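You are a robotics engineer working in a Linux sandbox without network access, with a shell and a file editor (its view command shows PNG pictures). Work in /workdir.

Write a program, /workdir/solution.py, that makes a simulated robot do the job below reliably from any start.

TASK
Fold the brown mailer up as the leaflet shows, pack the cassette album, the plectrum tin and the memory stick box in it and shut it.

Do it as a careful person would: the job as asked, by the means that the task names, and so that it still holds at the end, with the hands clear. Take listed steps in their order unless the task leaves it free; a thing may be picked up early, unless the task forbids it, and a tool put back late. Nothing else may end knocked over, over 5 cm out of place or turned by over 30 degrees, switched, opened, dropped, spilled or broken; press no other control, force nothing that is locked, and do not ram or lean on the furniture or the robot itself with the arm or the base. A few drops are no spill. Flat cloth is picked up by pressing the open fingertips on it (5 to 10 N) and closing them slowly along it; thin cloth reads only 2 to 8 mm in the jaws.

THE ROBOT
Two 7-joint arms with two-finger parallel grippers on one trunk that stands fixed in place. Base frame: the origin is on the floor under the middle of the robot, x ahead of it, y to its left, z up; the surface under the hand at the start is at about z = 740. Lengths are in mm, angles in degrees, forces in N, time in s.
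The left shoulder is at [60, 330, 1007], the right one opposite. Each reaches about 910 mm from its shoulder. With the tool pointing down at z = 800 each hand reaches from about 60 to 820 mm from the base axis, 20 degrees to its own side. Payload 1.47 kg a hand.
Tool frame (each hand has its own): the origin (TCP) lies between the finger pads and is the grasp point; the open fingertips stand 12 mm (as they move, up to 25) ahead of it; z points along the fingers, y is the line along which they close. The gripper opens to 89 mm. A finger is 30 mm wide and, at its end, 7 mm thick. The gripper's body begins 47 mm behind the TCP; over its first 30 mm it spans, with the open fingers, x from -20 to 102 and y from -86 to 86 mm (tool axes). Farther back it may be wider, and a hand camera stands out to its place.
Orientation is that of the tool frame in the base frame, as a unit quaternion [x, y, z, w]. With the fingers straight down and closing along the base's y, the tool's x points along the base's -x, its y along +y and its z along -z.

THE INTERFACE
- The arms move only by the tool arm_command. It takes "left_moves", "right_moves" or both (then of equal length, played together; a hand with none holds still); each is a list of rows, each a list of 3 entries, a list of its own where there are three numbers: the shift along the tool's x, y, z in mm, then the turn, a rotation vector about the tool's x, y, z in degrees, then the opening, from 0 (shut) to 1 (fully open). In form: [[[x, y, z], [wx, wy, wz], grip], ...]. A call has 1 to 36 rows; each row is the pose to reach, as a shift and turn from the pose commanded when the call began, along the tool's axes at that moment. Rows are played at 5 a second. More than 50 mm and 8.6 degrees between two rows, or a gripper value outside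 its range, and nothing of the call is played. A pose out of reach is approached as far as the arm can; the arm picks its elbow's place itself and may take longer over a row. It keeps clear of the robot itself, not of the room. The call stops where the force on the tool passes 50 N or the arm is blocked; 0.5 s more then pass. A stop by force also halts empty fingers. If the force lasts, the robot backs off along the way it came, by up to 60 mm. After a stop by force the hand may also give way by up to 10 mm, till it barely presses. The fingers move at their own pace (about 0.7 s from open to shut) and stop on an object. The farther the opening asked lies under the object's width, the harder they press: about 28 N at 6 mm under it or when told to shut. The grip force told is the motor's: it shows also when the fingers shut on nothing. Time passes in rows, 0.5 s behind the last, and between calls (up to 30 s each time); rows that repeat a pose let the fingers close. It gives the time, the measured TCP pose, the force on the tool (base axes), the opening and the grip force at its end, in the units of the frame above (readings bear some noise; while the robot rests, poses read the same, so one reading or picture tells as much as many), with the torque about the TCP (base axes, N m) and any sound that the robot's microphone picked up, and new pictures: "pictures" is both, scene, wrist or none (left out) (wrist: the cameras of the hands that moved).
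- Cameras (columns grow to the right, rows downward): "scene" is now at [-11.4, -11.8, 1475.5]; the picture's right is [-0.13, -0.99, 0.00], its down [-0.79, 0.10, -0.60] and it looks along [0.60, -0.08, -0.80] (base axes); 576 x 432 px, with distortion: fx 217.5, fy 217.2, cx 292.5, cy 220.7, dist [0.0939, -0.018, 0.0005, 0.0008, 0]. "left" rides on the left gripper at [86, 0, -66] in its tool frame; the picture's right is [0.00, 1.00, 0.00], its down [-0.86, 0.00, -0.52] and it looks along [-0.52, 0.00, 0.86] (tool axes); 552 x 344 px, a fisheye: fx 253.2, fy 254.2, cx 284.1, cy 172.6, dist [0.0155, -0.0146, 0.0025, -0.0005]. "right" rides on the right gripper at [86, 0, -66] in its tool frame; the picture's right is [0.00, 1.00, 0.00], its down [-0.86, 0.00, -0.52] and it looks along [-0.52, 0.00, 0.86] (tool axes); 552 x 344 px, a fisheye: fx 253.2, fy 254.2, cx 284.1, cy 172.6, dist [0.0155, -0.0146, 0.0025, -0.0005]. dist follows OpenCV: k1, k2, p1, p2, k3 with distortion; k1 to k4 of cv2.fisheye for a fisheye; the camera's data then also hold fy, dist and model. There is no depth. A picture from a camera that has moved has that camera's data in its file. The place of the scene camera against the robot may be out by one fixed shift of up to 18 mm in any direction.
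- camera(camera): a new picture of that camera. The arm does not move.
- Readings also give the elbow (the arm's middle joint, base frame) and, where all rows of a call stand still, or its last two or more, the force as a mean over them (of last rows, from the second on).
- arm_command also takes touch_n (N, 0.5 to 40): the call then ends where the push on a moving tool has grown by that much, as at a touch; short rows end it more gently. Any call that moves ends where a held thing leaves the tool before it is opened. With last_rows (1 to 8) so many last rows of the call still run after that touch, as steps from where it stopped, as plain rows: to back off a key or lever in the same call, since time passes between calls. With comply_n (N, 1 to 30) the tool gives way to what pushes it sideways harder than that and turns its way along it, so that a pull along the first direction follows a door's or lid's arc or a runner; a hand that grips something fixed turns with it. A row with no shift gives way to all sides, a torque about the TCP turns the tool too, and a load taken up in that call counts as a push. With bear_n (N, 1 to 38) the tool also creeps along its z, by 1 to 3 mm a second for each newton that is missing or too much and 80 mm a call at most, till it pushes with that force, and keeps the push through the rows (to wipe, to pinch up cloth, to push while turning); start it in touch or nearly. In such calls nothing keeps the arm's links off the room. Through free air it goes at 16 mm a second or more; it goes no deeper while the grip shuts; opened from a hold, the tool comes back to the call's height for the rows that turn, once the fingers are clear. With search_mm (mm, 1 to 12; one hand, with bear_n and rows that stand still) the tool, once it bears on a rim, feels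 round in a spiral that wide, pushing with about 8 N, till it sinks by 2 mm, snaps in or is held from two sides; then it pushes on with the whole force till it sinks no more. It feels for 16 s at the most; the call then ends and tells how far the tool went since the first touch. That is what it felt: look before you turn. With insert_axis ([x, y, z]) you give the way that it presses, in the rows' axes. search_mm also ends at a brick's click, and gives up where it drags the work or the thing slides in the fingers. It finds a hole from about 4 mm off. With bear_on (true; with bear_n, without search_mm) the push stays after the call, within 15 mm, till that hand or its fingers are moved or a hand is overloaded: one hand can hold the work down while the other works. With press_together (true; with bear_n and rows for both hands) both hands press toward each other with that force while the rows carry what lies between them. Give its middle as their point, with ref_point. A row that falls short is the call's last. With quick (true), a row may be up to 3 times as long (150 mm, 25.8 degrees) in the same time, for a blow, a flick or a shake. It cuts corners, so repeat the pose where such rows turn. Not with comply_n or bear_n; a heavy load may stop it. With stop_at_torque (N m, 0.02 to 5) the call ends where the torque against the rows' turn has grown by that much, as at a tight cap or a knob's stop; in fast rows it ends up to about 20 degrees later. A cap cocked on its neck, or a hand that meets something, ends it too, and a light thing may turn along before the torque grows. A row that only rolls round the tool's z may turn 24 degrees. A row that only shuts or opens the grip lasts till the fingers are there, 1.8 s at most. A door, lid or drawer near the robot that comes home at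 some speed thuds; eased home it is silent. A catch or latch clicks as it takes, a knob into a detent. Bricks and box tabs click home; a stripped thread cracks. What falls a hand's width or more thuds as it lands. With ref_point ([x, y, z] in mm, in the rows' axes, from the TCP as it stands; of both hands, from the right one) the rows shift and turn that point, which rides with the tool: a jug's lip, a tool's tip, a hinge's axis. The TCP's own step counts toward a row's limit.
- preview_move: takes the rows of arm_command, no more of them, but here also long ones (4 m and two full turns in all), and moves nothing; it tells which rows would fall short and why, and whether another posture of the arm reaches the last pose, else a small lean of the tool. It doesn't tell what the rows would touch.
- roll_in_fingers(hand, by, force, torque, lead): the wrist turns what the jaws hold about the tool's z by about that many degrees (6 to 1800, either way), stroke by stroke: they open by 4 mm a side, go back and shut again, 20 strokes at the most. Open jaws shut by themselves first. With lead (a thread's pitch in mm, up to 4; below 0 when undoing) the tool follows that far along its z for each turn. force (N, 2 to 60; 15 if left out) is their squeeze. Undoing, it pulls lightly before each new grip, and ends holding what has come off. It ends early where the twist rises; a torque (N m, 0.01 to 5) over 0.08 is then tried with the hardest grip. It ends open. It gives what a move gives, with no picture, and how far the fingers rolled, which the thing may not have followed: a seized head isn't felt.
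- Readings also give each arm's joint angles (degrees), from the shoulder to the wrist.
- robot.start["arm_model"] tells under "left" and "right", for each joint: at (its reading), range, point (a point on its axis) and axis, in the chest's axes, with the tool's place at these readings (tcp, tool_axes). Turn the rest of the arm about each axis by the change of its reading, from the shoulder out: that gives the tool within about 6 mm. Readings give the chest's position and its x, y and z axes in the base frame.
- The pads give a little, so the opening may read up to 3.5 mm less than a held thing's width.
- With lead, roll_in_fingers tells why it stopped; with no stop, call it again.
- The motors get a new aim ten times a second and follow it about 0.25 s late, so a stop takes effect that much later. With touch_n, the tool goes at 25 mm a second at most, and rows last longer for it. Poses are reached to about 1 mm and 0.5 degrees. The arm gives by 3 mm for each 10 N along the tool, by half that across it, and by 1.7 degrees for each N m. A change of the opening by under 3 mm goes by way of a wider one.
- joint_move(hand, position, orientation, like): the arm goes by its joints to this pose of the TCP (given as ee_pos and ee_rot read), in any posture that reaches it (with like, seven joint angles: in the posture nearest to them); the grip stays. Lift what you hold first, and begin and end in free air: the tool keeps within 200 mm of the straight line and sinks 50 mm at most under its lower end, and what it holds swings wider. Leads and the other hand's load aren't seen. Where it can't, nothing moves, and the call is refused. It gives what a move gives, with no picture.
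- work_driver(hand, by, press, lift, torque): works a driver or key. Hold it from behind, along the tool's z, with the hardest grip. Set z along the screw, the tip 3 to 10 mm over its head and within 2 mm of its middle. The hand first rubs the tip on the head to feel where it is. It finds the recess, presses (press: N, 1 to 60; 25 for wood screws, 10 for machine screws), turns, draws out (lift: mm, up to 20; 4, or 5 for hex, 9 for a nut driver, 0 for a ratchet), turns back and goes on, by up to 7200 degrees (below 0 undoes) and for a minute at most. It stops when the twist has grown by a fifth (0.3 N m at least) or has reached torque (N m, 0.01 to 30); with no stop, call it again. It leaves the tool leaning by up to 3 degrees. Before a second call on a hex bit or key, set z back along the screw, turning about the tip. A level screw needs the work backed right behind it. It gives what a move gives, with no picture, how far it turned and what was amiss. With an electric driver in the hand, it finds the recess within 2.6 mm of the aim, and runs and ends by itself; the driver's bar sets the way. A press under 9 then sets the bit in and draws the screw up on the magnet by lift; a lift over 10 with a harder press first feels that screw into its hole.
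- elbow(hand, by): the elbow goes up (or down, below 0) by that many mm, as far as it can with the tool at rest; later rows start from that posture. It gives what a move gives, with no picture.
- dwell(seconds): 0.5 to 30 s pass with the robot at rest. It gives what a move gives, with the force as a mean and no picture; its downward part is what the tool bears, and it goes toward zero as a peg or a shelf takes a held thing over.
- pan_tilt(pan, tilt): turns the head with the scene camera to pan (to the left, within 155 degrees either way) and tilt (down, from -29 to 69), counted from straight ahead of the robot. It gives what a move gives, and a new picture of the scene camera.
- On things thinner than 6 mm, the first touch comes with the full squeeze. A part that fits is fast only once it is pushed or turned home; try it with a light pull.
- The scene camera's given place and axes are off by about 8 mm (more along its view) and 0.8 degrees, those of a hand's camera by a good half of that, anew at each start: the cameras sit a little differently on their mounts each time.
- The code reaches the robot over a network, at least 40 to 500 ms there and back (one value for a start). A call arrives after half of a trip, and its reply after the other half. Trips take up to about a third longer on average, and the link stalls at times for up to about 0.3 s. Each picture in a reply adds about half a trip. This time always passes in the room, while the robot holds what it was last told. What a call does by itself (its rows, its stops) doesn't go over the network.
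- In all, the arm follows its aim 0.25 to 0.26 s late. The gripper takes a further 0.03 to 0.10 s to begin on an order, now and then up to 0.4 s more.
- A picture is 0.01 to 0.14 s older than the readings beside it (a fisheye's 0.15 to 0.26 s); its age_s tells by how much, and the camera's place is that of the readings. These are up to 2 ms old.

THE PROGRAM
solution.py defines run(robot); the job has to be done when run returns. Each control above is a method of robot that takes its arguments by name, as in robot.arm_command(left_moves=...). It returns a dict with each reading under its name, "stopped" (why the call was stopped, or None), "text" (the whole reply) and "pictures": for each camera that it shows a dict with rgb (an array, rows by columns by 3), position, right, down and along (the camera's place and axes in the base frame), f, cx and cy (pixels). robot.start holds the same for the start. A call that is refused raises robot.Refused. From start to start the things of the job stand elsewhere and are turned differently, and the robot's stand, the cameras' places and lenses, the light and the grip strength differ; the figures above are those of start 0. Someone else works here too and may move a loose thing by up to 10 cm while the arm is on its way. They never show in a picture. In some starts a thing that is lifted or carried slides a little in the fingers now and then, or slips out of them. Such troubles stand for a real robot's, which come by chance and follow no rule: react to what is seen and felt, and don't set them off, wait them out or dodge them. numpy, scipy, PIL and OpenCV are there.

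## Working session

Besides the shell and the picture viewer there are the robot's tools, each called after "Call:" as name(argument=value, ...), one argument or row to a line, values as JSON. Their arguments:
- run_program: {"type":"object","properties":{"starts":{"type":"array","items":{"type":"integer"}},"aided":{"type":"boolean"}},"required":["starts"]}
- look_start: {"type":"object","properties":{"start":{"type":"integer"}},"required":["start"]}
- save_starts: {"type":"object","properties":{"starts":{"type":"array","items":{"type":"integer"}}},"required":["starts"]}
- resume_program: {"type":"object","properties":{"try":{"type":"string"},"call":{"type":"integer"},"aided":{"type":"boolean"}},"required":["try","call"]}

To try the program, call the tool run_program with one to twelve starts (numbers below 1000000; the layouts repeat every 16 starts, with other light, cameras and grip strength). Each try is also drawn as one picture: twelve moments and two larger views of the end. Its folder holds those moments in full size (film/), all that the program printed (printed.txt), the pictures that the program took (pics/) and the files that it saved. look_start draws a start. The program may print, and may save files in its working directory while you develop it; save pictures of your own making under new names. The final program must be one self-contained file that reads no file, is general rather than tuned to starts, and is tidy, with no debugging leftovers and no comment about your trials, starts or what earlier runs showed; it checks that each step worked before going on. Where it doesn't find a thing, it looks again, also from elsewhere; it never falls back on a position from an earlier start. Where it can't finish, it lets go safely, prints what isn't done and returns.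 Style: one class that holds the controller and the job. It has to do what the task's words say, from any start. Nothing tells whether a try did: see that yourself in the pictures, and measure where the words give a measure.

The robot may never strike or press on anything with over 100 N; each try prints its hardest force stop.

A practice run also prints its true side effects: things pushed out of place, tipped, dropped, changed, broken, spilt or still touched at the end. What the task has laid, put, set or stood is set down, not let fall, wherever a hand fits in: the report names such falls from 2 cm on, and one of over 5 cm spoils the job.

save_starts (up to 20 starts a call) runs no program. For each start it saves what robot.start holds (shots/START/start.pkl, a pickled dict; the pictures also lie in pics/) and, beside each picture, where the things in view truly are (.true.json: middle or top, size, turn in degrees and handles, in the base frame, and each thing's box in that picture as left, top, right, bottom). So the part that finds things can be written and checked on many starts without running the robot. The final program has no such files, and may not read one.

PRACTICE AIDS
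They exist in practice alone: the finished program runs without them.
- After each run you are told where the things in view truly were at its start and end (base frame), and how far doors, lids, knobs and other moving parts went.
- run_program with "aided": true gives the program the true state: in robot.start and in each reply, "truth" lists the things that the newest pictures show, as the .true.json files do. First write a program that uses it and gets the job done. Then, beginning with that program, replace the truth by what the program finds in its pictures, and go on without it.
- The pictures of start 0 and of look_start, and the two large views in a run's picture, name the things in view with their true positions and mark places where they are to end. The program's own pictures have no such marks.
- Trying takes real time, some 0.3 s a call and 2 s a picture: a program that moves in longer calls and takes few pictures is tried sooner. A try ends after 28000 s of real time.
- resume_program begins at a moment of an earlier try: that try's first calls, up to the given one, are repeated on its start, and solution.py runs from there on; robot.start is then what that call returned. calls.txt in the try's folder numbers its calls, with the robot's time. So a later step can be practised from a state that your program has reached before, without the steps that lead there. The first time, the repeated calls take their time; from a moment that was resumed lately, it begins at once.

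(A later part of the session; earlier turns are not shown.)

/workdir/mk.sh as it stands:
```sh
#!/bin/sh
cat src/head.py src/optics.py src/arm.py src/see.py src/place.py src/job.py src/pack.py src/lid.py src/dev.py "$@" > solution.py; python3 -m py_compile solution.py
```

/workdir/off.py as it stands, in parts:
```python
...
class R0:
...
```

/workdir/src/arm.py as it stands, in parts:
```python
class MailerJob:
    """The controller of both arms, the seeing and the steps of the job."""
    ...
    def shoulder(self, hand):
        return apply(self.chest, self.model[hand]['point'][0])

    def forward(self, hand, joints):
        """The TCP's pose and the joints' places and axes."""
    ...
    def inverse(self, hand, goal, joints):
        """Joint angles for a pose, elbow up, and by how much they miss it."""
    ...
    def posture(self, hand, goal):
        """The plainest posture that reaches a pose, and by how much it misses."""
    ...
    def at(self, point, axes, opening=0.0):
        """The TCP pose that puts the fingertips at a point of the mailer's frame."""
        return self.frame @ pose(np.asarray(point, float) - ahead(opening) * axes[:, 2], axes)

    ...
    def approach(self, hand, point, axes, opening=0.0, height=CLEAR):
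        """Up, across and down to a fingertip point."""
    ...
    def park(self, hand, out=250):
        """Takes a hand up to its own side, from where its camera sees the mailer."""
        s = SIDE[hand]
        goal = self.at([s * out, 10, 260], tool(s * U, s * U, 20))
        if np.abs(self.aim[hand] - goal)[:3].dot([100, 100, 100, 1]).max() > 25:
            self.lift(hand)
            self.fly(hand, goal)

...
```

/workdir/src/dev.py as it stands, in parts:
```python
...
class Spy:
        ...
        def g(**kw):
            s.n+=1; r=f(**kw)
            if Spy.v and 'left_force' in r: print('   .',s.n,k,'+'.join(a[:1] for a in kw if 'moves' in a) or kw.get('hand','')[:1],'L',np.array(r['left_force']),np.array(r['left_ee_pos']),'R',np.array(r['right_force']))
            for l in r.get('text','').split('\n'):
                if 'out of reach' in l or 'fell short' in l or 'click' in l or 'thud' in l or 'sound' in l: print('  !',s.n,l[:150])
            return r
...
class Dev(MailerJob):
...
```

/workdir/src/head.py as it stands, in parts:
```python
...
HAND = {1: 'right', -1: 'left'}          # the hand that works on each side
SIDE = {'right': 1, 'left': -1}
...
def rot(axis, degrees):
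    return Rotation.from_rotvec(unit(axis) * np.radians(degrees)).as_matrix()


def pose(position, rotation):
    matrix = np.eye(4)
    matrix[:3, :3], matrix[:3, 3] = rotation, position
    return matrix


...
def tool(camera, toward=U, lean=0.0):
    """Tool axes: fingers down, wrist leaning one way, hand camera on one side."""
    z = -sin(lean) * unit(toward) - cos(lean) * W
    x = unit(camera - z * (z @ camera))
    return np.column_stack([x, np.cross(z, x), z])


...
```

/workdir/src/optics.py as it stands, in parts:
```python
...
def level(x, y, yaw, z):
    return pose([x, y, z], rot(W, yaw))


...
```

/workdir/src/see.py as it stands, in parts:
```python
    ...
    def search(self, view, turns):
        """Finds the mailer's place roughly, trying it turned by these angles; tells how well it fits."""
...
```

Call:
run_program(
  starts=[0,7,12],
  aided=true,
)

```text
start 0: the program ran to its end; ended at 844 s after 358 calls; force stops 0; side effects: none; picture: runs/065_start0/film.png
truly, at the start (base frame, mm): brown mailer middle [457.0, -91.0, 741.0], turned -57.0 degrees; cassette album middle [605.0, 224.0, 774.0], turned 14.0 degrees; brown mailer inside top [460.0, -89.0, 743.0], turned -57.0 degrees; plectrum tin middle [697.0, -332.0, 748.0], turned 170.0 degrees; memory stick box middle [416.0, -341.0, 748.0], turned 29.0 degrees; brown mailer front wall middle [378.0, -142.0, 741.0], turned to -0.0 degrees (shut 90.0, open 0.0); brown mailer left back ear middle [475.0, 52.0, 741.0], turned to 0.0 degrees (shut 90.0, open 0.0); brown mailer right front ear middle [438.0, -234.0, 741.0], turned to -0.0 degrees (shut 90.0, open 0.0); brown mailer left wall top middle [366.0, 49.0, 741.0], turned to 0.0 degrees (shut 90.0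, open 0.0); brown mailer left lid wing middle [556.0, 98.0, 741.0], turned to 0.0 degrees (shut 90.0, open 0.0); brown mailer left outer wall middle [389.0, 15.0, 741.0], turned to -0.0 degrees (shut 90.0, open 0.0); brown mailer left inner wall middle [345.0, 83.0, 741.0], turned to 0.0 degrees (shut 90.0, open 0.0); brown mailer left front ear middle [319.0, -48.0, 741.0], turned to -0.0 degrees (shut 90.0, open 0.0); green-dot piano key middle [419.0, -441.0, 748.0], turned -88.0 degrees; brown mailer back wall middle [536.0, -40.0, 741.0], turned to -0.0 degrees (shut 90.0, open 0.0); brown mailer lid middle [613.0, 10.0, 741.0], turned to -0.0 degrees (shut 90.0, open 0.0)
truly, at the end (base frame, mm): brown mailer middle [448.0, -16.0, 741.0], turned -75.0 degrees; cassette album middle [605.0, 224.0, 774.0], turned 14.0 degrees; brown mailer inside top [452.0, -15.0, 743.0], turned -75.0 degrees; plectrum tin middle [697.0, -332.0, 748.0], turned 170.0 degrees; memory stick box middle [416.0, -341.0, 748.0], turned 29.0 degrees; brown mailer left wall top middle [427.0, 67.0, 817.0], turned to 86.5 degrees (shut 90.0, open 0.0); brown mailer right wall top middle [469.0, -98.0, 817.0], turned to 79.5 degrees (shut 90.0, open 0.0); brown mailer left lid wing middle [544.0, 89.0, 842.0], turned to 89.8 degrees (shut 90.0, open 0.0); brown mailer right lid wing middle [583.0, -61.0, 842.0], turned to 89.8 degrees (shut 90.0, open 0.0); brown mailer left outer wall middle [426.0, 70.0, 779.0], turned to 89.6 degrees (shut 90.0, open 0.0); brown mailer right outer wall middle [470.0, -102.0, 779.0], turned to 89.7 degrees (shut 90.0, open 0.0); brown mailer left back ear middle [461.0, 75.0, 780.0], turned to 89.5 degrees (shut 90.0, open 0.0); brown mailer right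 back ear middle [503.0, -89.0, 780.0], turned to 89.5 degrees (shut 90.0, open 0.0); brown mailer right inner wall middle [468.0, -95.0, 781.0], turned to 99.9 degrees (shut 90.0, open 0.0); brown mailer left inner wall middle [427.0, 63.0, 780.0], turned to 92.9 degrees (shut 90.0, open 0.0); brown mailer left front ear middle [394.0, 58.0, 779.0], turned to 89.5 degrees (shut 90.0, open 0.0)
truly, parts that move: brown mailer front wall turns from 90 (shut) to 0 (open) degrees: -0 at the start, -0 to 147.5 on the way, 86.8 at the end; brown mailer left back ear turns from 90 (shut) to 0 (open) degrees: 0 at the start, -61.2 to 143.3 on the way, 89.5 at the end; brown mailer right front ear turns from 90 (shut) to 0 (open) degrees: -0 at the start, -25.9 to 152.8 on the way, 89.5 at the end; brown mailer left wall top turns from 90 (shut) to 0 (open) degrees: 0 at the start, 0 to 87.1 on the way, 86.5 at the end; brown mailer left lid wing turns from 90 (shut) to 0 (open) degrees: 0 at the start, 0 to 164.5 on the way, 89.8 at the end; brown mailer left outer wall turns from 90 (shut) to 0 (open) degrees: -0 at the start, -0.1 to 90.4 on the way, 89.6 at the end; brown mailer left inner wall turns from 90 (shut) to 0 (open) degrees: 0 at the start, -0.1 to 122.8 on the way, 92.9 at the end; brown mailer left front ear turns from 90 (shut) to 0 (open) degrees: -0 at the start, -25.9 to 145.3 on the way, 89.5 at the end
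. ] [125.4   0.6   3. ]
16 slid [ 3.3 -1.9 11.8] [ 4.7  0.7 11.8]
33 calibrated t=75 err [ 0.  -0.1  0.3]
48 pry -10.7 [ 9.5 -1.9  1. ] [157.7 194.    0.4]
49 top [10.  -3.5  6.2] [143.1 194.8  41.5]
54 peak [-0.2  0.1  0.9] [ 40.5 193.2  17.3]
59 LOOK t=143 q=0.32 [439.4 -15.8 -80.4] err [ 0.4 -0.8 -0.4]  rw=94(97)
79 pry -8.0 [-9.6 -3.5  3.8] [-158.1  193.9    0.3]
80 top [-3.6  0.5  1.8] [-138.6  194.8   41.7]
85 peak [ 0.2 -0.   0.8] [-40.  194.2  17.4]
90 LOOK t=217 q=0.35 [439.8 -14.9 -80.7] err [0.8 0.1 0.3]  lw=95(97)
109 pry -4.0 [ -1.8 -10.1   4.8] [  20.6 -146.5    0.5]
110 top [  1.3 -12.5   5.8] [  21.2 -130.    47.7]
115 LOOK t=271 q=0.38 [440.1 -15.3 -80.4] err [ 0.1 -0.3 -0.4]  f=12(15)
136 peak [ 2.9 -2.9  9.9] [77.5  7.9 43.7]
143 LOOK t=335 q=0.31 [439.5 -16.5 -80.6] err [-0.5 -0.5  0.4]  b=79(80) l=-87(-87) fp=2 rbe=-34 lbe=-34(-33)
166 peak [-0.4 -0.8 11.4] [-21.9 -20.9  31.1]
171 LOOK t=400 q=0.41 [446.7 -14.7 -78.7] err [0.7 0.3 0.3]  f=88(88) rfe=-12 lfe=-11(-11)
181 LOOK t=430 q=0.41 [451.8 -14.2 -76.9] err [ 0.8 -0.2  0.1]  f=78(78) rfe=89(90)
191 LOOK t=460 q=0.43 [452.  -14.5 -76.8] err [ 1.  -0.5  0.2]  b=80(79) rbe=86(86)
216 LOOK t=513 q=0.40 [452.7 -14.  -76.7] err [ 0.7 -0.   0.3]  f=78(78) lfe=84(85)
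226 LOOK t=546 q=0.41 [452.6 -13.5 -76.7] err [0.6 0.5 0.3]  b=72(71) lbe=83(84)
235 LOOK t=566 q=0.40 [453.4 -12.9 -77. ] err [ 0.4  1.1 -0. ]  f=89(88)
242 peak [-3.2  4.7  1.4] [-77.5  71.1  79.5]
249 LOOK t=599 q=0.41 [449.1 -15.  -75.7] err [0.1 0.  0.3]  b=81(81) l=-88(-87)
268 pry -5.6 [-10.5   0.8   3. ] [-257.8   -0.1    0.1]
269 top [-6.7 -2.7  8.2] [-224.6    0.    61. ]
274 LOOK t=650 q=0.35 [448.3 -14.9 -75.9] err [0.3 1.1 0.1]  lr=22
295 d [-3.7 -1.3  9.8] [-0.2  1.2 27. ] 10.5 14.3
299 load [ 0.9  0.3 27. ] [-84.5  -9.   19.8]
300 load [-1.2 -0.  39.9] [-84.4  -9.   19.1]
301 load [-0.4  0.5 44.2] [-84.4  -9.2  18.5]
  ! 302 heard: click, click
304 again [ 1.9  0.4 37.6] [-83.5 -10.9  15.4] 2
310 LOOK t=734 q=0.40 [448.  -15.7 -75.9] err [1.  0.3 0.1]  lo=90 b=84(84) f=88(87)
330 pry -10.1 [11.   0.4 -0. ] [257.   -0.5   0.3]
331 top [ 1.9 -0.5  0.4] [221.1   0.2  55.4]
336 LOOK t=788 q=0.44 [448.3 -15.9 -75.7] err [ 0.3 -0.9  0.3]  rr=19
342 d [ 1.6 -1.4  4.9] [-0.9  0.6 27. ] 9.1 11.7
  ! 346 heard: click, click
346 load [ 0.7 -1.  28. ] [84.4 -8.8 18.1]
352 LOOK t=831 q=0.42 [448.7 -15.5 -75.5] err [ 0.7 -0.5  0.5]  ro=90 b=85(84) f=88(87)
358 LOOK t=843 q=0.42 [449.2 -16.2 -75.5] err [ 1.2 -0.2 -0.5]  l=-87

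start 7: the program crashed; ended at 149 s after 83 calls; force stops 0; side effects: none; picture: runs/065_start7/film.png
truly, at the start (base frame, mm): brown mailer middle [555.0, 129.0, 741.0], turned -108.0 degrees; cassette album middle [668.0, 421.0, 774.0], turned -12.0 degrees; brown mailer inside top [559.0, 127.0, 743.0], turned -108.0 degrees; plectrum tin middle [683.0, -122.0, 748.0], turned -76.0 degrees; memory stick box middle [424.0, -164.0, 748.0], turned 37.0 degrees; brown mailer right inner wall middle [491.0, -68.0, 741.0], turned to 0.0 degrees (shut 90.0, open 0.0); brown mailer right wall top middle [504.0, -30.0, 741.0], turned to 0.0 degrees (shut 90.0, open 0.0); brown mailer right outer wall middle [516.0, 9.0, 741.0], turned to -0.0 degrees (shut 90.0, open 0.0); green-dot piano key middle [469.0, -291.0, 748.0], turned -88.0 degrees; brown mailer right front ear middle [433.0, 52.0, 741.0], turned to -0.0 degrees (shut 90.0, open 0.0); brown mailer right back ear middle [609.0, -5.0, 741.0], turned to 0.0 degrees (shut 90.0, open 0.0); black piano key middle [490.0, -342.0, 753.0], turned -89.0 degrees; brown mailer front wall middle [466.0, 158.0, 741.0], turned to -0.0 degrees (shut 90.0, open 0.0); brown mailer left front ear middle [502.0, 262.0, 741.0], turned to -0.0 degrees (shut 90.0, open 0.0); yellow-dot piano key middle [639.0, -298.0, 748.0], turned -90.0 degrees; brown mailer right lid wing middle [700.0, -29.0, 741.0], turned to 0.0 degrees (shut 90.0, open 0.0)
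truly, at the end (base frame, mm): brown mailer middle [518.0, 95.0, 742.0], turned -87.0 degrees; cassette album middle [668.0, 421.0, 774.0], turned -12.0 degrees; brown mailer inside top [522.0, 95.0, 743.0], turned -87.0 degrees; plectrum tin middle [683.0, -122.0, 748.0], turned -76.0 degrees; memory stick box middle [424.0, -164.0, 748.0], turned 37.0 degrees; brown mailer right inner wall middle [527.0, -112.0, 742.0], turned to -0.0 degrees (shut 90.0, open 0.0); brown mailer left inner wall middle [509.0, 301.0, 742.0], turned to -0.1 degrees (shut 90.0, open 0.0); brown mailer right wall top middle [525.0, -72.0, 742.0], turned to 0.7 degrees (shut 90.0, open 0.0); brown mailer left wall top middle [511.0, 261.0, 742.0], turned to 0.4 degrees (shut 90.0, open 0.0); brown mailer right outer wall middle [523.0, -31.0, 742.0], turned to 0.0 degrees (shut 90.0, open 0.0); brown mailer left outer wall middle [512.0, 220.0, 742.0], turned to 0.0 degrees (shut 90.0, open 0.0); green-dot piano key middle [469.0, -291.0, 748.0], turned -88.0 degrees; yellow-dot piano key middle [639.0, -298.0, 748.0], turned -90.0 degrees; brown mailer right back ear middle [615.0, -11.0, 742.0], turned to 0.0 degrees (shut 90.0, open 0.0); brown mailer left back ear middle [606.0, 209.0, 742.0], turned to 0.2 degrees (shut 90.0, open 0.0); black piano key middle [490.0, -342.0, 753.0], turned -89.0 degrees
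truly, parts that move: brown mailer right inner wall turns from 90 (shut) to 0 (open) degrees: 0 at the start, 0 to 0 on the way, -0 at the end; brown mailer right wall top turns from 90 (shut) to 0 (open) degrees: 0 at the start, 0 to 0.7 on the way, 0.7 at the end; brown mailer right outer wall turns from 90 (shut) to 0 (open) degrees: -0 at the start, -0 to -0 on the way, 0 at the end; brown mailer right front ear turns from 90 (shut) to 0 (open) degrees: -0 at the start, -0 to 0.1 on the way, 0.1 at the end; brown mailer right back ear turns from 90 (shut) to 0 (open) degrees: 0 at the start, 0 to 0 on the way, 0 at the end; brown mailer front wall turns from 90 (shut) to 0 (open) degrees: -0 at the start, -0 to 0.1 on the way, 0.1 at the end; brown mailer left front ear turns from 90 (shut) to 0 (open) degrees: -0 at the start, -0 to 0.1 on the way, 0.1 at the end; brown mailer right lid wing turns from 90 (shut) to 0 (open) degrees: 0 at the start, 0 to 0.1 on the way, 0.1 at the end
3 scene t=10 err [ 3.9 -9.4  0.1]
3 place [ 558.9  119.6 -107.9] [498.9  79.6 -74.9] 5.9 12
16 height 739.8 [-124.8   -0.6    3. ] [125.  -0.   3.]
17 slid [-6.   2.8 15.3] [-4.2  0.2 12. ]
34 calibrated t=72 err [-0.3  0.7 -0.4]
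folding the right wing: a place is out of the reach of the right arm
51 LOOK t=99 q=0.42 [517.4  94.9 -87.4] err [-0.6 -0.1 -0.4]  rw=1
folding the right wing: a place is out of the reach of the right arm
67 LOOK t=124 q=0.42 [518.4  94.5 -87.6] err [-0.6 -0.5  0.4]  rw=0
folding the right wing: a place is out of the reach of the right arm
83 LOOK t=149 q=0.42 [517.7  94.4 -87.4] err [-0.3 -0.6 -0.4]  rw=1
Traceback (most recent call last):
  File "solution.py", line 1099, in run
    j.fold_box(); j.let_go(); j.look({'lid':(-120,-40)})
    ~~~~~~~~~~^^
  File "solution.py", line 906, in fold_box
    self.achieve(f'folding the {name}', partial(self.fold_wing, s), {name: (0, 130)}, stands(name, 78))
    ~~~~~~~~~~~~^^^^^^^^^^^^^^^^^^^^^^^^^^^^^^^^^^^^^^^^^^^^^^^^^^^^^^^^^^^^^^^^^^^^^^^^^^^^^^^^^^^^^^^
  File "solution.py", line 432, in achieve
    raise Mishap(f'{what} did not work')
RuntimeError: folding the right wing did not work

start 12: the program crashed; ended at 342 s after 151 calls; force stops 0; side effects: none; picture: runs/065_start12/film.png
truly, at the start (base frame, mm): brown mailer middle [332.0, 104.0, 741.0], turned -117.0 degrees; cassette album middle [564.0, 294.0, 774.0], turned -25.0 degrees; brown mailer inside top [336.0, 102.0, 743.0], turned -117.0 degrees; plectrum tin middle [643.0, -117.0, 748.0], turned -170.0 degrees; memory stick box middle [540.0, -175.0, 748.0], turned 179.0 degrees; yellow-dot piano key middle [489.0, -348.0, 748.0], turned -90.0 degrees; black piano key middle [510.0, -403.0, 753.0], turned -92.0 degrees; purple-dot piano key middle [489.0, -451.0, 748.0], turned -88.0 degrees; black piano key middle [510.0, -507.0, 753.0], turned -91.0 degrees; black piano key middle [340.0, -392.0, 753.0], turned -89.0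 degrees; brown mailer left inner wall middle [425.0, 289.0, 741.0], turned to 0.0 degrees (shut 90.0, open 0.0); brown mailer left wall top middle [407.0, 253.0, 741.0], turned to 0.0 degrees (shut 90.0, open 0.0); green-dot piano key middle [319.0, -341.0, 748.0], turned -88.0 degrees; brown mailer left outer wall middle [389.0, 216.0, 741.0], turned to -0.0 degrees (shut 90.0, open 0.0); brown mailer left back ear middle [464.0, 161.0, 741.0], turned to 0.0 degrees (shut 90.0, open 0.0); red-dot piano key middle [319.0, -447.0, 748.0], turned -92.0 degrees
truly, at the end (base frame, mm): brown mailer middle [371.0, 57.0, 741.0], turned -94.0 degrees; cassette album middle [564.0, 294.0, 774.0], turned -25.0 degrees; brown mailer inside top [375.0, 57.0, 743.0], turned -94.0 degrees; plectrum tin middle [643.0, -117.0, 748.0], turned -170.0 degrees; memory stick box middle [540.0, -175.0, 748.0], turned 179.0 degrees; brown mailer right inner wall middle [358.0, -149.0, 742.0], turned to -0.0 degrees (shut 90.0, open 0.0); brown mailer left inner wall middle [384.0, 264.0, 742.0], turned to -0.1 degrees (shut 90.0, open 0.0); brown mailer right wall top middle [360.0, -109.0, 742.0], turned to 0.5 degrees (shut 90.0, open 0.0); brown mailer left wall top middle [381.0, 224.0, 742.0], turned to 0.6 degrees (shut 90.0, open 0.0); brown mailer right outer wall middle [363.0, -68.0, 742.0], turned to 0.0 degrees (shut 90.0, open 0.0); brown mailer left outer wall middle [379.0, 183.0, 742.0], turned to 0.0 degrees (shut 90.0, open 0.0); green-dot piano key middle [319.0, -341.0, 748.0], turned -88.0 degrees; brown mailer right front ear middle [273.0, -47.0, 751.0], turned to 0.0 degrees (shut 90.0, open 0.0); brown mailer left front ear middle [287.0, 173.0, 751.0], turned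 to 0.0 degrees (shut 90.0, open 0.0); brown mailer right back ear middle [456.0, -59.0, 742.0], turned to 0.3 degrees (shut 90.0, open 0.0); brown mailer left back ear middle [470.0, 161.0, 742.0], turned to 0.2 degrees (shut 90.0, open 0.0)
truly, parts that move: brown mailer left inner wall turns from 90 (shut) to 0 (open) degrees: 0 at the start, -0.1 to 0 on the way, -0.1 at the end; brown mailer left wall top turns from 90 (shut) to 0 (open) degrees: 0 at the start, 0 to 0.8 on the way, 0.6 at the end; brown mailer left outer wall turns from 90 (shut) to 0 (open) degrees: -0 at the start, -0 to -0 on the way, 0 at the end; brown mailer left back ear turns from 90 (shut) to 0 (open) degrees: 0 at the start, 0 to 0.2 on the way, 0.2 at the end; brown mailer right outer wall turns from 90 (shut) to 0 (open) degrees: -0 at the start, -0 to -0 on the way, 0 at the end; brown mailer right wall top turns from 90 (shut) to 0 (open) degrees: 0 at the start, 0 to 0.6 on the way, 0.5 at the end; brown mailer right inner wall turns from 90 (shut) to 0 (open) degrees: 0 at the start, 0 to 0 on the way, -0 at the end; brown mailer right front ear turns from 90 (shut) to 0 (open) degrees: -0 at the start, -0 to 0.1 on the way, 0 at the end
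0.5]
49 top [12.6 -4.2  7.9] [143.3 195.2  41.6]
54 peak [ 0.6 -0.4  0.8] [ 40.8 194.5  18.2]
59 LOOK t=140 q=0.33 [370.1  57.9 -93.7] err [0.1 0.9 0.3]  rw=92(97)
79 pry -10.3 [-10.8  -2.2   2.3] [-158.5  193.6    0.3]
80 top [-10.9  -2.7   7.4] [-143.   194.8   41.5]
85 peak [-0.2  0.5  0.9] [-41.9 195.   17.8]
90 LOOK t=213 q=0.33 [370.1  57.4 -94.1] err [ 0.1  0.4 -0.1]  lw=96(97)
109 pry -6.0 [ -0.7 -12.6   3.1] [  19.5 -145.9    0.3]
110 top [  2.9 -13.8   6.9] [  19.9 -129.    48. ]
115 LOOK t=265 q=0.38 [370.5  57.9 -93.8] err [-0.5  0.9  0.2]  f=14(16)
  ! 124 left hand out of reach, approached as far as the arm can: row 3 (row 3: the arm would meet the robot's body; short by 6.0 mm and 0.0 degrees)
raising the back wall: the left hand could not get to its place
131 LOOK t=289 q=0.43 [370.4  57.6 -93.8] err [-0.6  0.6  0.2]  b=-0 l=1 fp=-2 rbe=0(0) lbe=1(0)
  ! 134 left hand out of reach, approached as far as the arm can: row 3 (row 3: the arm would meet the robot's body; short by 7.0 mm and 0.0 degrees)
raising the back wall: the left hand could not get to its place
141 LOOK t=315 q=0.44 [370.1  57.3 -93.8] err [-0.9  0.3  0.2]  b=-0 l=1 fp=-3 rbe=1(0) lbe=1(0)
  ! 144 left hand out of reach, approached as far as the arm can: row 3 (row 3: the arm would meet the robot's body; short by 6.0 mm and 0.0 degrees)
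raising the back wall: the left hand could not get to its place
151 LOOK t=341 q=0.44 [370.2  57.2 -93.8] err [-0.8  0.2  0.2]  b=-0 l=1 fp=-3 rbe=1(0) lbe=1(0)
Traceback (most recent call last):
  File "solution.py", line 1099, in run
    j.fold_box(); j.let_go(); j.look({'lid':(-120,-40)})
    ~~~~~~~~~~^^
  File "solution.py", line 908, in fold_box
    self.achieve('raising the back wall', self.raise_back,
    ~~~~~~~~~~~~^^^^^^^^^^^^^^^^^^^^^^^^^^^^^^^^^^^^^^^^^^
  File "solution.py", line 432, in achieve
    raise Mishap(f'{what} did not work')
RuntimeError: raising the back wall did not work
```

```bash
cd /workdir; head -8 runs/065_start12/printed.txt; head -5 runs/065_start0/printed.txt; cat > x0.py <<'E'
def run(robot):
    j=Dev(robot); import re
    for hand,axes,name in (('left',tool(-U,-V-U/4,27),'back27'),('left',tool(-U,-V-U/4,15),'back15'),('right',tool(V),'front'),('right',tool(U,-V,55),'flap55')):
        out=[]
        j.frame=level(520,0,-90,740); j.park(HAND[-SIDE[hand]],400); j.approach(hand,np.array([0,0,150.]),axes)
        for y in (-150,-100,-50,0,50,100,150,200):
            rows=[]
            for x,z in ((500,100),(450,10),(150,10)):
                j.frame=level(x,y,-90,740); g=np.linalg.inv(j.aim[hand])@j.at([0,0,z],axes)
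                rows.append([g[:3,3].tolist(),[0,0,0],0.0])
            t=robot.preview_move(**{hand+'_moves':rows})['text']
            m=re.search(r'row 3: ([^;]*); short by ([\d.]+)',t)
            out.append((y,150+float(m.group(2)),m.group(1)[-12:]) if m else (y,t[:60]))
        print(name,out)
E
./mk.sh x0.py
```

```text
3 scene t=10 err [-3.9  3.6  0.4]
3 place [ 328.1  107.6 -116.6] [368.1  47.6 -86.6] 2.9 11
15 height 739.7 [-124.6    0.6    3. ] [126.   -0.4   3. ]
16 slid [-4.  -4.2 14.6] [-1.  -4.5 10.1]
33 calibrated t=73 err [ 0.1  0.7 -0.4]
48 pry -9.6 [10.5 -1.6  2.7] [158.4 193.3   0.5]
49 top [12.6 -4.2  7.9] [143.3 195.2  41.6]
54 peak [ 0.6 -0.4  0.8] [ 40.8 194.5  18.2]
3 scene t=10 err [15.7 -2.7 -0.5]
3 place [472.7 -93.7 -57.5] [442.7  -3.7 -90.5] 0.5 12
15 height 739.9 [-124.6   -0.3    3. ] [125.4   0.6   3. ]
16 slid [ 3.3 -1.9 11.8] [ 4.7  0.7 11.8]
33 calibrated t=75 err [ 0.  -0.1  0.3]
```

Call:
run_program(
  starts=[12],
  aided=true,
)

```text
start 12: the program ran to its end; ended at 44 s after 47 calls; force stops 0; side effects: none; picture: runs/066_start12/film.png
truly, at the start (base frame, mm): brown mailer middle [332.0, 104.0, 741.0], turned -117.0 degrees; cassette album middle [564.0, 294.0, 774.0], turned -25.0 degrees; brown mailer inside top [336.0, 102.0, 743.0], turned -117.0 degrees; plectrum tin middle [643.0, -117.0, 748.0], turned -170.0 degrees; memory stick box middle [540.0, -175.0, 748.0], turned 179.0 degrees; yellow-dot piano key middle [489.0, -348.0, 748.0], turned -90.0 degrees; black piano key middle [510.0, -403.0, 753.0], turned -92.0 degrees; purple-dot piano key middle [489.0, -451.0, 748.0], turned -88.0 degrees; black piano key middle [510.0, -507.0, 753.0], turned -91.0 degrees; black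 piano key middle [340.0, -392.0, 753.0], turned -89.0 degrees; brown mailer left inner wall middle [425.0, 289.0, 741.0], turned to 0.0 degrees (shut 90.0, open 0.0); brown mailer left wall top middle [407.0, 253.0, 741.0], turned to 0.0 degrees (shut 90.0, open 0.0); green-dot piano key middle [319.0, -341.0, 748.0], turned -88.0 degrees; brown mailer left outer wall middle [389.0, 216.0, 741.0], turned to -0.0 degrees (shut 90.0, open 0.0); brown mailer left back ear middle [464.0, 161.0, 741.0], turned to 0.0 degrees (shut 90.0, open 0.0); red-dot piano key middle [319.0, -447.0, 748.0], turned -92.0 degrees
truly, at the end (base frame, mm): brown mailer middle [332.0, 104.0, 741.0], turned -117.0 degrees; cassette album middle [564.0, 294.0, 774.0], turned -25.0 degrees; brown mailer inside top [336.0, 102.0, 743.0], turned -117.0 degrees; plectrum tin middle [643.0, -117.0, 748.0], turned -170.0 degrees; memory stick box middle [540.0, -175.0, 748.0], turned 179.0 degrees; brown mailer lid middle [499.0, 20.0, 741.0], turned to -0.0 degrees (shut 90.0, open 0.0); brown mailer tuck flap middle [578.0, -20.0, 741.0], turned to -0.0 degrees (shut 90.0, open 0.0); brown mailer right lid wing middle [451.0, -74.0, 741.0], turned to 0.0 degrees (shut 90.0, open 0.0); brown mailer back wall middle [416.0, 61.0, 741.0], turned to -0.0 degrees (shut 90.0, open 0.0); brown mailer left lid wing middle [545.0, 114.0, 741.0], turned to 0.0 degrees (shut 90.0, open 0.0); brown mailer right back ear middle [366.0, -36.0, 741.0], turned to 0.0 degrees (shut 90.0, open 0.0); brown mailer left back ear middle [464.0, 161.0, 741.0], turned to 0.0 degrees (shut 90.0, open 0.0); microphone body middle [570.0, 490.0, 799.0], turned -90.0 degrees; brown mailer right outer wall middle [276.0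, -9.0, 741.0], turned to -0.0 degrees (shut 90.0, open 0.0); microphone cradle middle [500.0, 540.0, 763.0], turned -90.0 degrees; brown mailer left outer wall middle [389.0, 216.0, 741.0], turned to -0.0 degrees (shut 90.0, open 0.0)
truly, parts that move: brown mailer left inner wall turns from 90 (shut) to 0 (open) degrees: 0 at the start, 0 to 0 on the way, 0 at the end; brown mailer left wall top turns from 90 (shut) to 0 (open) degrees: 0 at the start, 0 to 0 on the way, 0 at the end; brown mailer left outer wall turns from 90 (shut) to 0 (open) degrees: -0 at the start, -0 to -0 on the way, -0 at the end; brown mailer left back ear turns from 90 (shut) to 0 (open) degrees: 0 at the start, 0 to 0 on the way, 0 at the end; brown mailer left front ear turns from 90 (shut) to 0 (open) degrees: -0 at the start, -0 to -0 on the way, -0 at the end; brown mailer lid turns from 90 (shut) to 0 (open) degrees: -0 at the start, -0 to -0 on the way, -0 at the end; brown mailer tuck flap turns from 90 (shut) to 0 (open) degrees: -0 at the start, -0 to -0 on the way, -0 at the end; brown mailer right lid wing turns from 90 (shut) to 0 (open) degrees: 0 at the start, 0 to 0 on the way, 0 at the end
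back27 [(-150, 192.0, "robot's body"), (-100, 'every row is in reach'), (-50, 'every row is in reach'), (0, 172.0, 'he shoulder)'), (50, 219.0, 'he shoulder)'), (100, 'every row is in reach'), (150, 210.0, 'he shoulder)'), (200, 251.0, 'he shoulder)')]
back15 [(-150, 'every row is in reach'), (-100, 'every row is in reach'), (-50, 'every row is in reach'), (0, 'every row is in reach'), (50, 208.0, 'he shoulder)'), (100, 172.0, "robot's body"), (150, 231.0, 'he shoulder)'), (200, 269.0, "robot's body")]
front [(-150, 'every row is in reach'), (-100, 'every row is in reach'), (-50, 'every row is in reach'), (0, 'every row is in reach'), (50, 'every row is in reach'), (100, 'every row is in reach'), (150, 'every row is in reach'), (200, 166.0, 'he other arm')]
flap55 [(-150, 'every row is in reach'), (-100, 244.0, "robot's body"), (-50, 244.0, "robot's body"), (0, 244.0, "robot's body"), (50, 244.0, "robot's body"), (100, 244.0, "robot's body"), (150, 'every row is in reach'), (200, 300.0, "robot's body")]
```

```bash
cd /workdir; cat > o7.py <<'E'
from off import *
j=MailerJob(R0(12)); print(j.model['left']['range']); print(np.array(j.model['left']['point']), j.model['left']['tcp'],j.chest[:3,3])
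for fr in ((370,58,-94),(440,-15,-80),(440,100,-90),(350,21,-90)):
  j.frame=level(*fr,740)
  for lean in (27,15):
    for z in (210,130,70,10):
        g=j.at([-45,-35,z],tool(-U,-V-U/4,lean)); q,m=j.posture('left',g); t,P,_=j.forward('left',q)
        print(fr,lean,z,q,round(m,1),'elbow',P[3],'wrist',P[5])
E
python3 o7.py; sed -n 120,127p runs/065_start12/calls.txt
```

```text
[[-175.0, 175.0], [-116.0, 118.0], [-175.0, 175.0], [-3.0, 181.0], [-175.0, 175.0], [-95.0, 178.0], [-175.0, 175.0]]
[[ 60.  330.    0. ]
 [ 60.  330.    0. ]
 [ 43.5 490.  244.9]
 [ 89.7 470.6 260.7]
 [395.5 302.5 299.9]
 [395.5 302.5 299.9]
 [458.1 259.3 203. ]] [458.3, 259.4, 53.2] [  -0.2    0.  1007. ]
(370, 58, -94) 27 210 [ 43.6 -43.    1.1 161.  -17.7  38.8 140.7] 0.0 elbow [ -57.7  440.7 1257.1] wrist [ 185.   204.5 1164.4]
(370, 58, -94) 27 130 [ 39.1 -32.4   2.4 168.8 -26.8  20.6 149.2] 0.0 elbow [ -28.8  399.3 1282.6] wrist [ 194.1  210.4 1087.9]
(370, 58, -94) 27 70 [ 20.4 -18.   14.7 168.9 -51.    4.3 170.2] 0.0 elbow [  15.5  332.2 1301.4] wrist [ 218.4  218.2 1038.4]
(370, 58, -94) 27 10 [  33.1    1.2    0.   155.9 -115.7    7.6 -128. ] 0.0 elbow [ 108.9  297.9 1298.8] wrist [ 280.2  185.9 1013.5]
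(370, 58, -94) 15 210 [ 42.1 -34.2   0.4 150.9  -7.8  49.9 132.2] 0.0 elbow [ -30.6  411.1 1278.8] wrist [ 221.5  181.6 1194.6]
(370, 58, -94) 15 130 [ 41.1 -26.4   0.4 159.5 -10.4  33.5 135.1] 0.0 elbow [  -3.1  384.2 1292.9] wrist [ 224.3  184.2 1115.1]
(370, 58, -94) 15 70 [ 39.  -15.6   0.8 163.1 -16.3  19.2 140.2] 0.0 elbow [  37.3  347.3 1303.3] wrist [ 229.5  188.4 1056.1]
(370, 58, -94) 15 10 [ 32.6  -0.6   1.1 161.7 -42.6   5.9 161.3] 0.0 elbow [ 101.1  302.3 1300.5] wrist [ 254.1  200.3 1001.4]
(440, -15, -80) 27 210 [ 48.8 -16.    0.8 139.7 -29.6  40.6 168.3] 0.0 elbow [  39.2  352.4 1303.1] wrist [ 252.   102.9 1177.4]
(440, -15, -80) 27 130 [ 23.6  -8.1  23.6 145.4 -35.6  26.4 171. ] 27.4 elbow [  57.   308.2 1303.9] wrist [ 261.   106.  1101.9]
(440, -15, -80) 27 70 [  45.3    2.2   -0.4  144.8  -56.4   20.9 -165.3] 0.0 elbow [ 104.7  285.1 1297.8] wrist [ 282.8  107.4 1052.9]
(440, -15, -80) 27 10 [  44.1   13.3   -1.   141.1  -76.7   16.9 -145.4] 0.0 elbow [ 145.5  248.2 1280.1] wrist [ 305.3  100.3 1004.5]
(440, -15, -80) 15 210 [ 46.5 -11.2   0.3 131.4 -13.3  49.5 154.1] 0.0 elbow [  55.7  333.9 1304.6] wrist [ 285.3   89.9 1199.4]
(440, -15, -80) 15 130 [ 45.6  -4.3   0.3 138.4 -17.1  35.8 158.4] 0.0 elbow [  80.8  308.2 1303.1] wrist [ 289.9   93.1 1120.6]
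(440, -15, -80) 15 70 [ 44.4   3.5   0.3 141.  -22.9  25.7 164. ] 0.0 elbow [ 110.   280.6 1296.2] wrist [ 296.2   96.6 1062.2]
(440, -15, -80) 15 10 [ 49.8  13.4  -6.8 141.2 -30.1  15.9 171. ] 1.2 elbow [ 141.1  243.5 1280. ] wrist [ 304.8  100.2 1004.4]
(440, 100, -90) 27 210 [ 30.5 -35.2   0.7 157.2 -13.5  32.7 129.5] 0.0 elbow [ -49.   393.2 1276.8] wrist [ 235.4  222.9 1160.8]
(440, 100, -90) 27 130 [ 26.4 -24.1   2.1 164.1 -22.6  14.8 137.6] 0.0 elbow [  -5.3  360.1 1295.9] wrist [ 242.4  230.6 1083.3]
(440, 100, -90) 27 70 [  9.4  -9.9  11.2 162.1 -58.3   1.5 167.5] 0.0 elbow [  58.5  319.8 1304.5] wrist [ 274.5  248.6 1037. ]
(440, 100, -90) 27 10 [ 36.3   9.6   8.3 162.9  42.9 -21.7  88.8] 0.0 elbow [ 136.   264.5 1287.2] wrist [217.4 173.3 958.1]
(440, 100, -90) 15 210 [ 30.  -27.1   0.3 146.1  -5.5  46.7 123.1] 0.0 elbow [ -15.4  372.9 1291.8] wrist [ 276.   203.4 1193.3]
(440, 100, -90) 15 130 [ 29.4 -19.1   0.3 154.1  -7.7  30.7 125.3] 0.0 elbow [  19.4  352.4 1301.1] wrist [ 277.6  205.8 1113.6]
(440, 100, -90) 15 70 [ 28.1  -9.1   0.4 157.4 -12.2  17.6 129.2] 0.0 elbow [  64.3  327.2 1304.6] wrist [ 280.7  210.  1054.2]
(440, 100, -90) 15 10 [ 24.5   4.1  -0.3 156.8 -31.4   5.  144.8] 0.0 elbow [ 126.6  299.8 1295.5] wrist [295.5 224.  997.1]
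(350, 21, -90) 27 210 [ 53.3 -37.6   1.3 156.7 -24.6  42.5 158.7] 0.0 elbow [ -23.1  439.3 1271.2] wrist [ 174.3  166.2 1172.3]
(350, 21, -90) 27 130 [ 49.1 -27.6   2.2 163.7 -35.5  26.3 169.5] 0.0 elbow [  -0.3  396.1 1291. ] wrist [ 186.8  170.1 1098.1]
(350, 21, -90) 27 70 [  46.5  -14.4   -0.3  163.1  -61.2   16.1 -167.9] 0.0 elbow [  44.9  346.  1303.9] wrist [ 213.4  169.7 1051.3]
(350, 21, -90) 27 10 [  43.8    1.5    0.4  156.2  -96.5   13.3 -133.4] 0.0 elbow [ 103.1  288.  1298.5] wrist [ 247.6  147.7 1010.9]
(350, 21, -90) 15 210 [ 50.7 -30.6   0.3 148.  -11.3  51.2 146.8] 0.0 elbow [  -6.4  410.4 1285.9] wrist [ 207.6  146.5 1197.6]
(350, 21, -90) 15 130 [ 49.4 -22.9   0.5 156.3 -14.9  35.3 150.7] 0.0 elbow [  16.5  379.6 1297.3] wrist [ 212.   149.1 1118.5]
(350, 21, -90) 15 70 [ 47.1 -12.8   0.8 159.6 -22.   22.1 157.1] 0.0 elbow [  49.7  339.7 1304.4] wrist [ 219.4  152.9 1060.2]
(350, 21, -90) 15 10 [ 45.1   0.9  -2.  158.4 -44.2  10.4 171. ] 23.9 elbow [ 101.5  290.6 1299.1] wrist [ 242.5  158.6 1005.9]
120 274.3 s camera
121 274.6 s camera
122 278.1 s joint_move
123 280.1 s arm_command
124 281.4 s arm_command
125 282.3 s arm_command
126 283.2 s arm_command
127 285.8 s arm_command
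```

View /workdir/runs/065_start12/film.png

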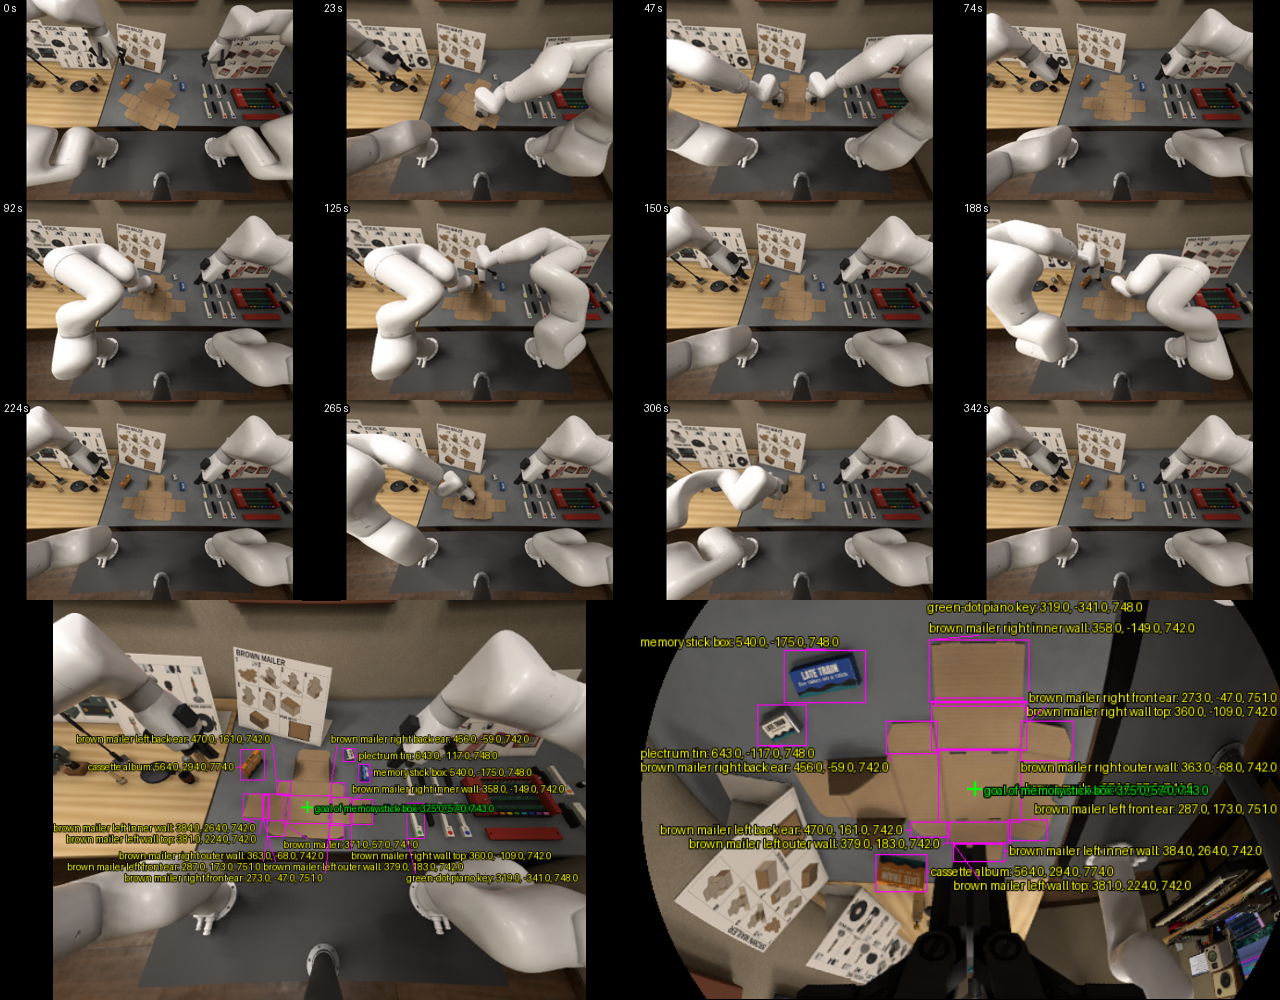

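```bash
cd /workdir; cat > reach.py <<'E'
from off import *
j=MailerJob(R0(12))
FR=[(350,20,-95),(370,60,-95),(380,100,-80),(400,-60,-80),(400,-60,-100),(430,0,-90),(440,120,-80),(440,120,-100),(460,-100,-75),(470,40,-90)]
def check(name,hand,path):
    out=[]
    for fr in FR:
        j.frame=level(*fr,740); G=[j.at(p,a) for p,a in path]
        q,m=j.posture(hand,G[0]); Q=[q]; M=m; far=0
        for a,b in zip(G,G[1:]):
            for t in (0.33,0.66,1):
                g=pose(a[:3,3]*(1-t)+b[:3,3]*t,a[:3,:3]@Rotation.from_rotvec(t*Rotation.from_matrix(a[:3,:3].T@b[:3,:3]).as_rotvec()).as_matrix())
                q,m=j.inverse(hand,g,q); Q.append(q); M=max(M,m)
        Q=np.array(Q); far=max(np.linalg.norm(j.forward(hand,q)[1][5]-j.shoulder(hand)) for q in Q)
        s=''
        if far>670: s+='F%d '%far
        if Q[:,3].max()>158: s+='E%d '%Q[:,3].max()
        if np.abs(Q[:,5]).min()<14 or Q[:,5].min()<0: s+='W%d '%Q[:,5].min()
        if np.abs(Q[:,6]).max()>165: s+='R%d '%np.abs(Q[:,6]).max()
        if M>2: s+='m%d'%M
        out.append(s or '.')
    print('%-14s'%name+''.join('%-14s'%o for o in out))
def down(p,a,h=210,more=()): return [([*p[:2],h],a),(p,a)]+[(m,a) for m in more]
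print(' '*14+''.join('%-14s'%('%d,%d,%d'%f) for f in FR))
if __name__=='__main__':
  for s,h in HAND.items():
    o=HAND[-s]
    check('park '+h,h,[([s*250,10,260],tool(s*U,s*U,20))])
    check('slide '+h,h,down([125*s,0,3],tool(V)))
    check('winghold '+o,o,down([-32*s,162,3],tool(-s*U,-V,30)))
    check('wing '+h,h,down([166*s,194,3],tool(s*U),more=[[40*s,194,17]]))
    check('side '+h,h,down([143*s,10,3],tool(s*U,s*U,25)))
    check('fear '+h,h,down([121*s,-90,19],tool(V,s*U,35),more=[[62*s,-25,22]]))
    check('bear '+h,h,down([110*s,110,19],tool(V,s*U,35),more=[[62*s,25,22]]))
    check('pryhold '+o,o,down([-25*s,0,3],tool(V,-s*U,12)))
    check('pryside '+h,h,down([266*s,0,3],tool(s*U)))
    check('roll '+h,h,down([260*s,-10,3],tool(V,s*U,20))+[([100*s,-10,100],rot(U,20)@tool(V)),([84*s,-10,16],rot(U,20)@tool(V))])
  check('fronthold','left',down([0,5,3],tool(V,V/3-U,28)))
  check('front','right',down([20,-153,3],tool(V),more=[[-22,-153,3],[-22,-22,30]]))
  check('backhold','left',down([-45,-35,3],tool(-U,-V-U/4,27)))
  check('swing','right',down([77,158,3],tool(V),more=[[77,82,80]])+[([77,8,40],rot(U,26)@tool(V))])
  check('nudge','left',down([-25,-104,50],tool(V)))
  check('holdwall','left',down([-90,-10,78],tool(-U,-U,26)))
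  check('raiselid','right',down([76,110,97],tool(V,-V,-10),250)+[([76,75,130],tool(V,-V,42))])
  check('flap','right',down([-5,170,190],tool(U),300)+[([-5,70,225],tool(U,-V,-5)),([-5,120,200],tool(U,-V,15)),([-5,140,130],tool(U,-V,35))])
  check('shut','right',[([-10,120,285],tool(U)),([-10,150,215],tool(U)),([-10,-20,150],tool(U,-V,22)),([-10,-50,70],tool(U,-V,22))])
E
time python3 reach.py
```

```text
              350,20,-95    370,60,-95    380,100,-80   400,-60,-80   400,-60,-100  430,0,-90     440,120,-80   440,120,-100  460,-100,-75  470,40,-90    
park right    .             .             .             .             .             .             .             .             .             .             
slide right   .             .             .             .             .             .             .             .             .             .             
winghold left W-3 R171 m4   W-6 R171      W-6 R171 m32  W13 R171 m3   W12 R171      W8 R171       W-2 R171      W-5           R171          W10 R171      
wing right    .             .             .             .             .             .             m4            .             .             .             
side right    E160          .             .             .             E158          .             .             .             .             .             
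fear right    E177 m9       E169          .             E159          E177 m4       E160          .             .             .             .             
bear right    .             .             .             .             .             .             .             .             .             .             
pryhold left  .             .             .             .             .             .             .             .             .             .             
pryside right E167          E161          .             .             E164          .             .             .             .             .             
roll right    E173          E166 W12      .             E161 W3       E170          W13           .             W11           W-1           .             
park left     .             .             .             .             .             .             .             .             .             .             
slide left    .             .             E160          .             .             .             .             .             .             .             
winghold rightW4 R171 m12   W10 R171 m4   R171          W-3 R171      W0 R171 m13   W8 R171       .             R171          W-4           R169          
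wing left     .             .             .             .             .             .             .             .             .             .             
side left     .             .             E162          .             .             .             .             .             .             .             
fear left     E173          E169          E177 m50      E167          .             E160          E169          .             W13           .             
bear left     .             .             .             .             .             .             .             .             .             .             
pryhold right .             .             .             .             .             .             .             .             .             .             
pryside left  E160          .             E168          E159          .             .             .             .             .             .             
roll left     E169 W10      E168 W7       E176 W12      E165 W10      W12           W13           E166 W9       E159 W0       W10           W10           
fronthold     .             .             .             .             .             .             .             .             .             .             
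front         .             .             .             E164          .             .             .             .             E161          .             
backhold      E166 W6 R171 m66E168 W5 R171 m310E172 W-14 R171 W3 R171 m143  W10 R171 m216 W12 R171 m240 E164 W5 R171 m191E168 W-23     W11 R171 m63  W7 R171 m181  
swing         .             .             .             W4            .             .             .             .             W-7           .             
nudge         .             E159          E160          .             .             .             .             .             .             .             
holdwall      .             .             E164          .             .             .             .             .             .             .             
raiselid      .             .             .             W7            .             .             m707          .             W-16          .             
flap          R171 m53      R171 m18      m664          .             R171 m48      R171          m66           R171 m37      W6            R166 m33      
shut          R171 m97      R171 m50      R171 m7       .             R171 m73      R171 m21      R166 m28      R171 m7       W9            R171          
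real	0m54.050s
user	0m54.100s
sys	0m0.120s
```

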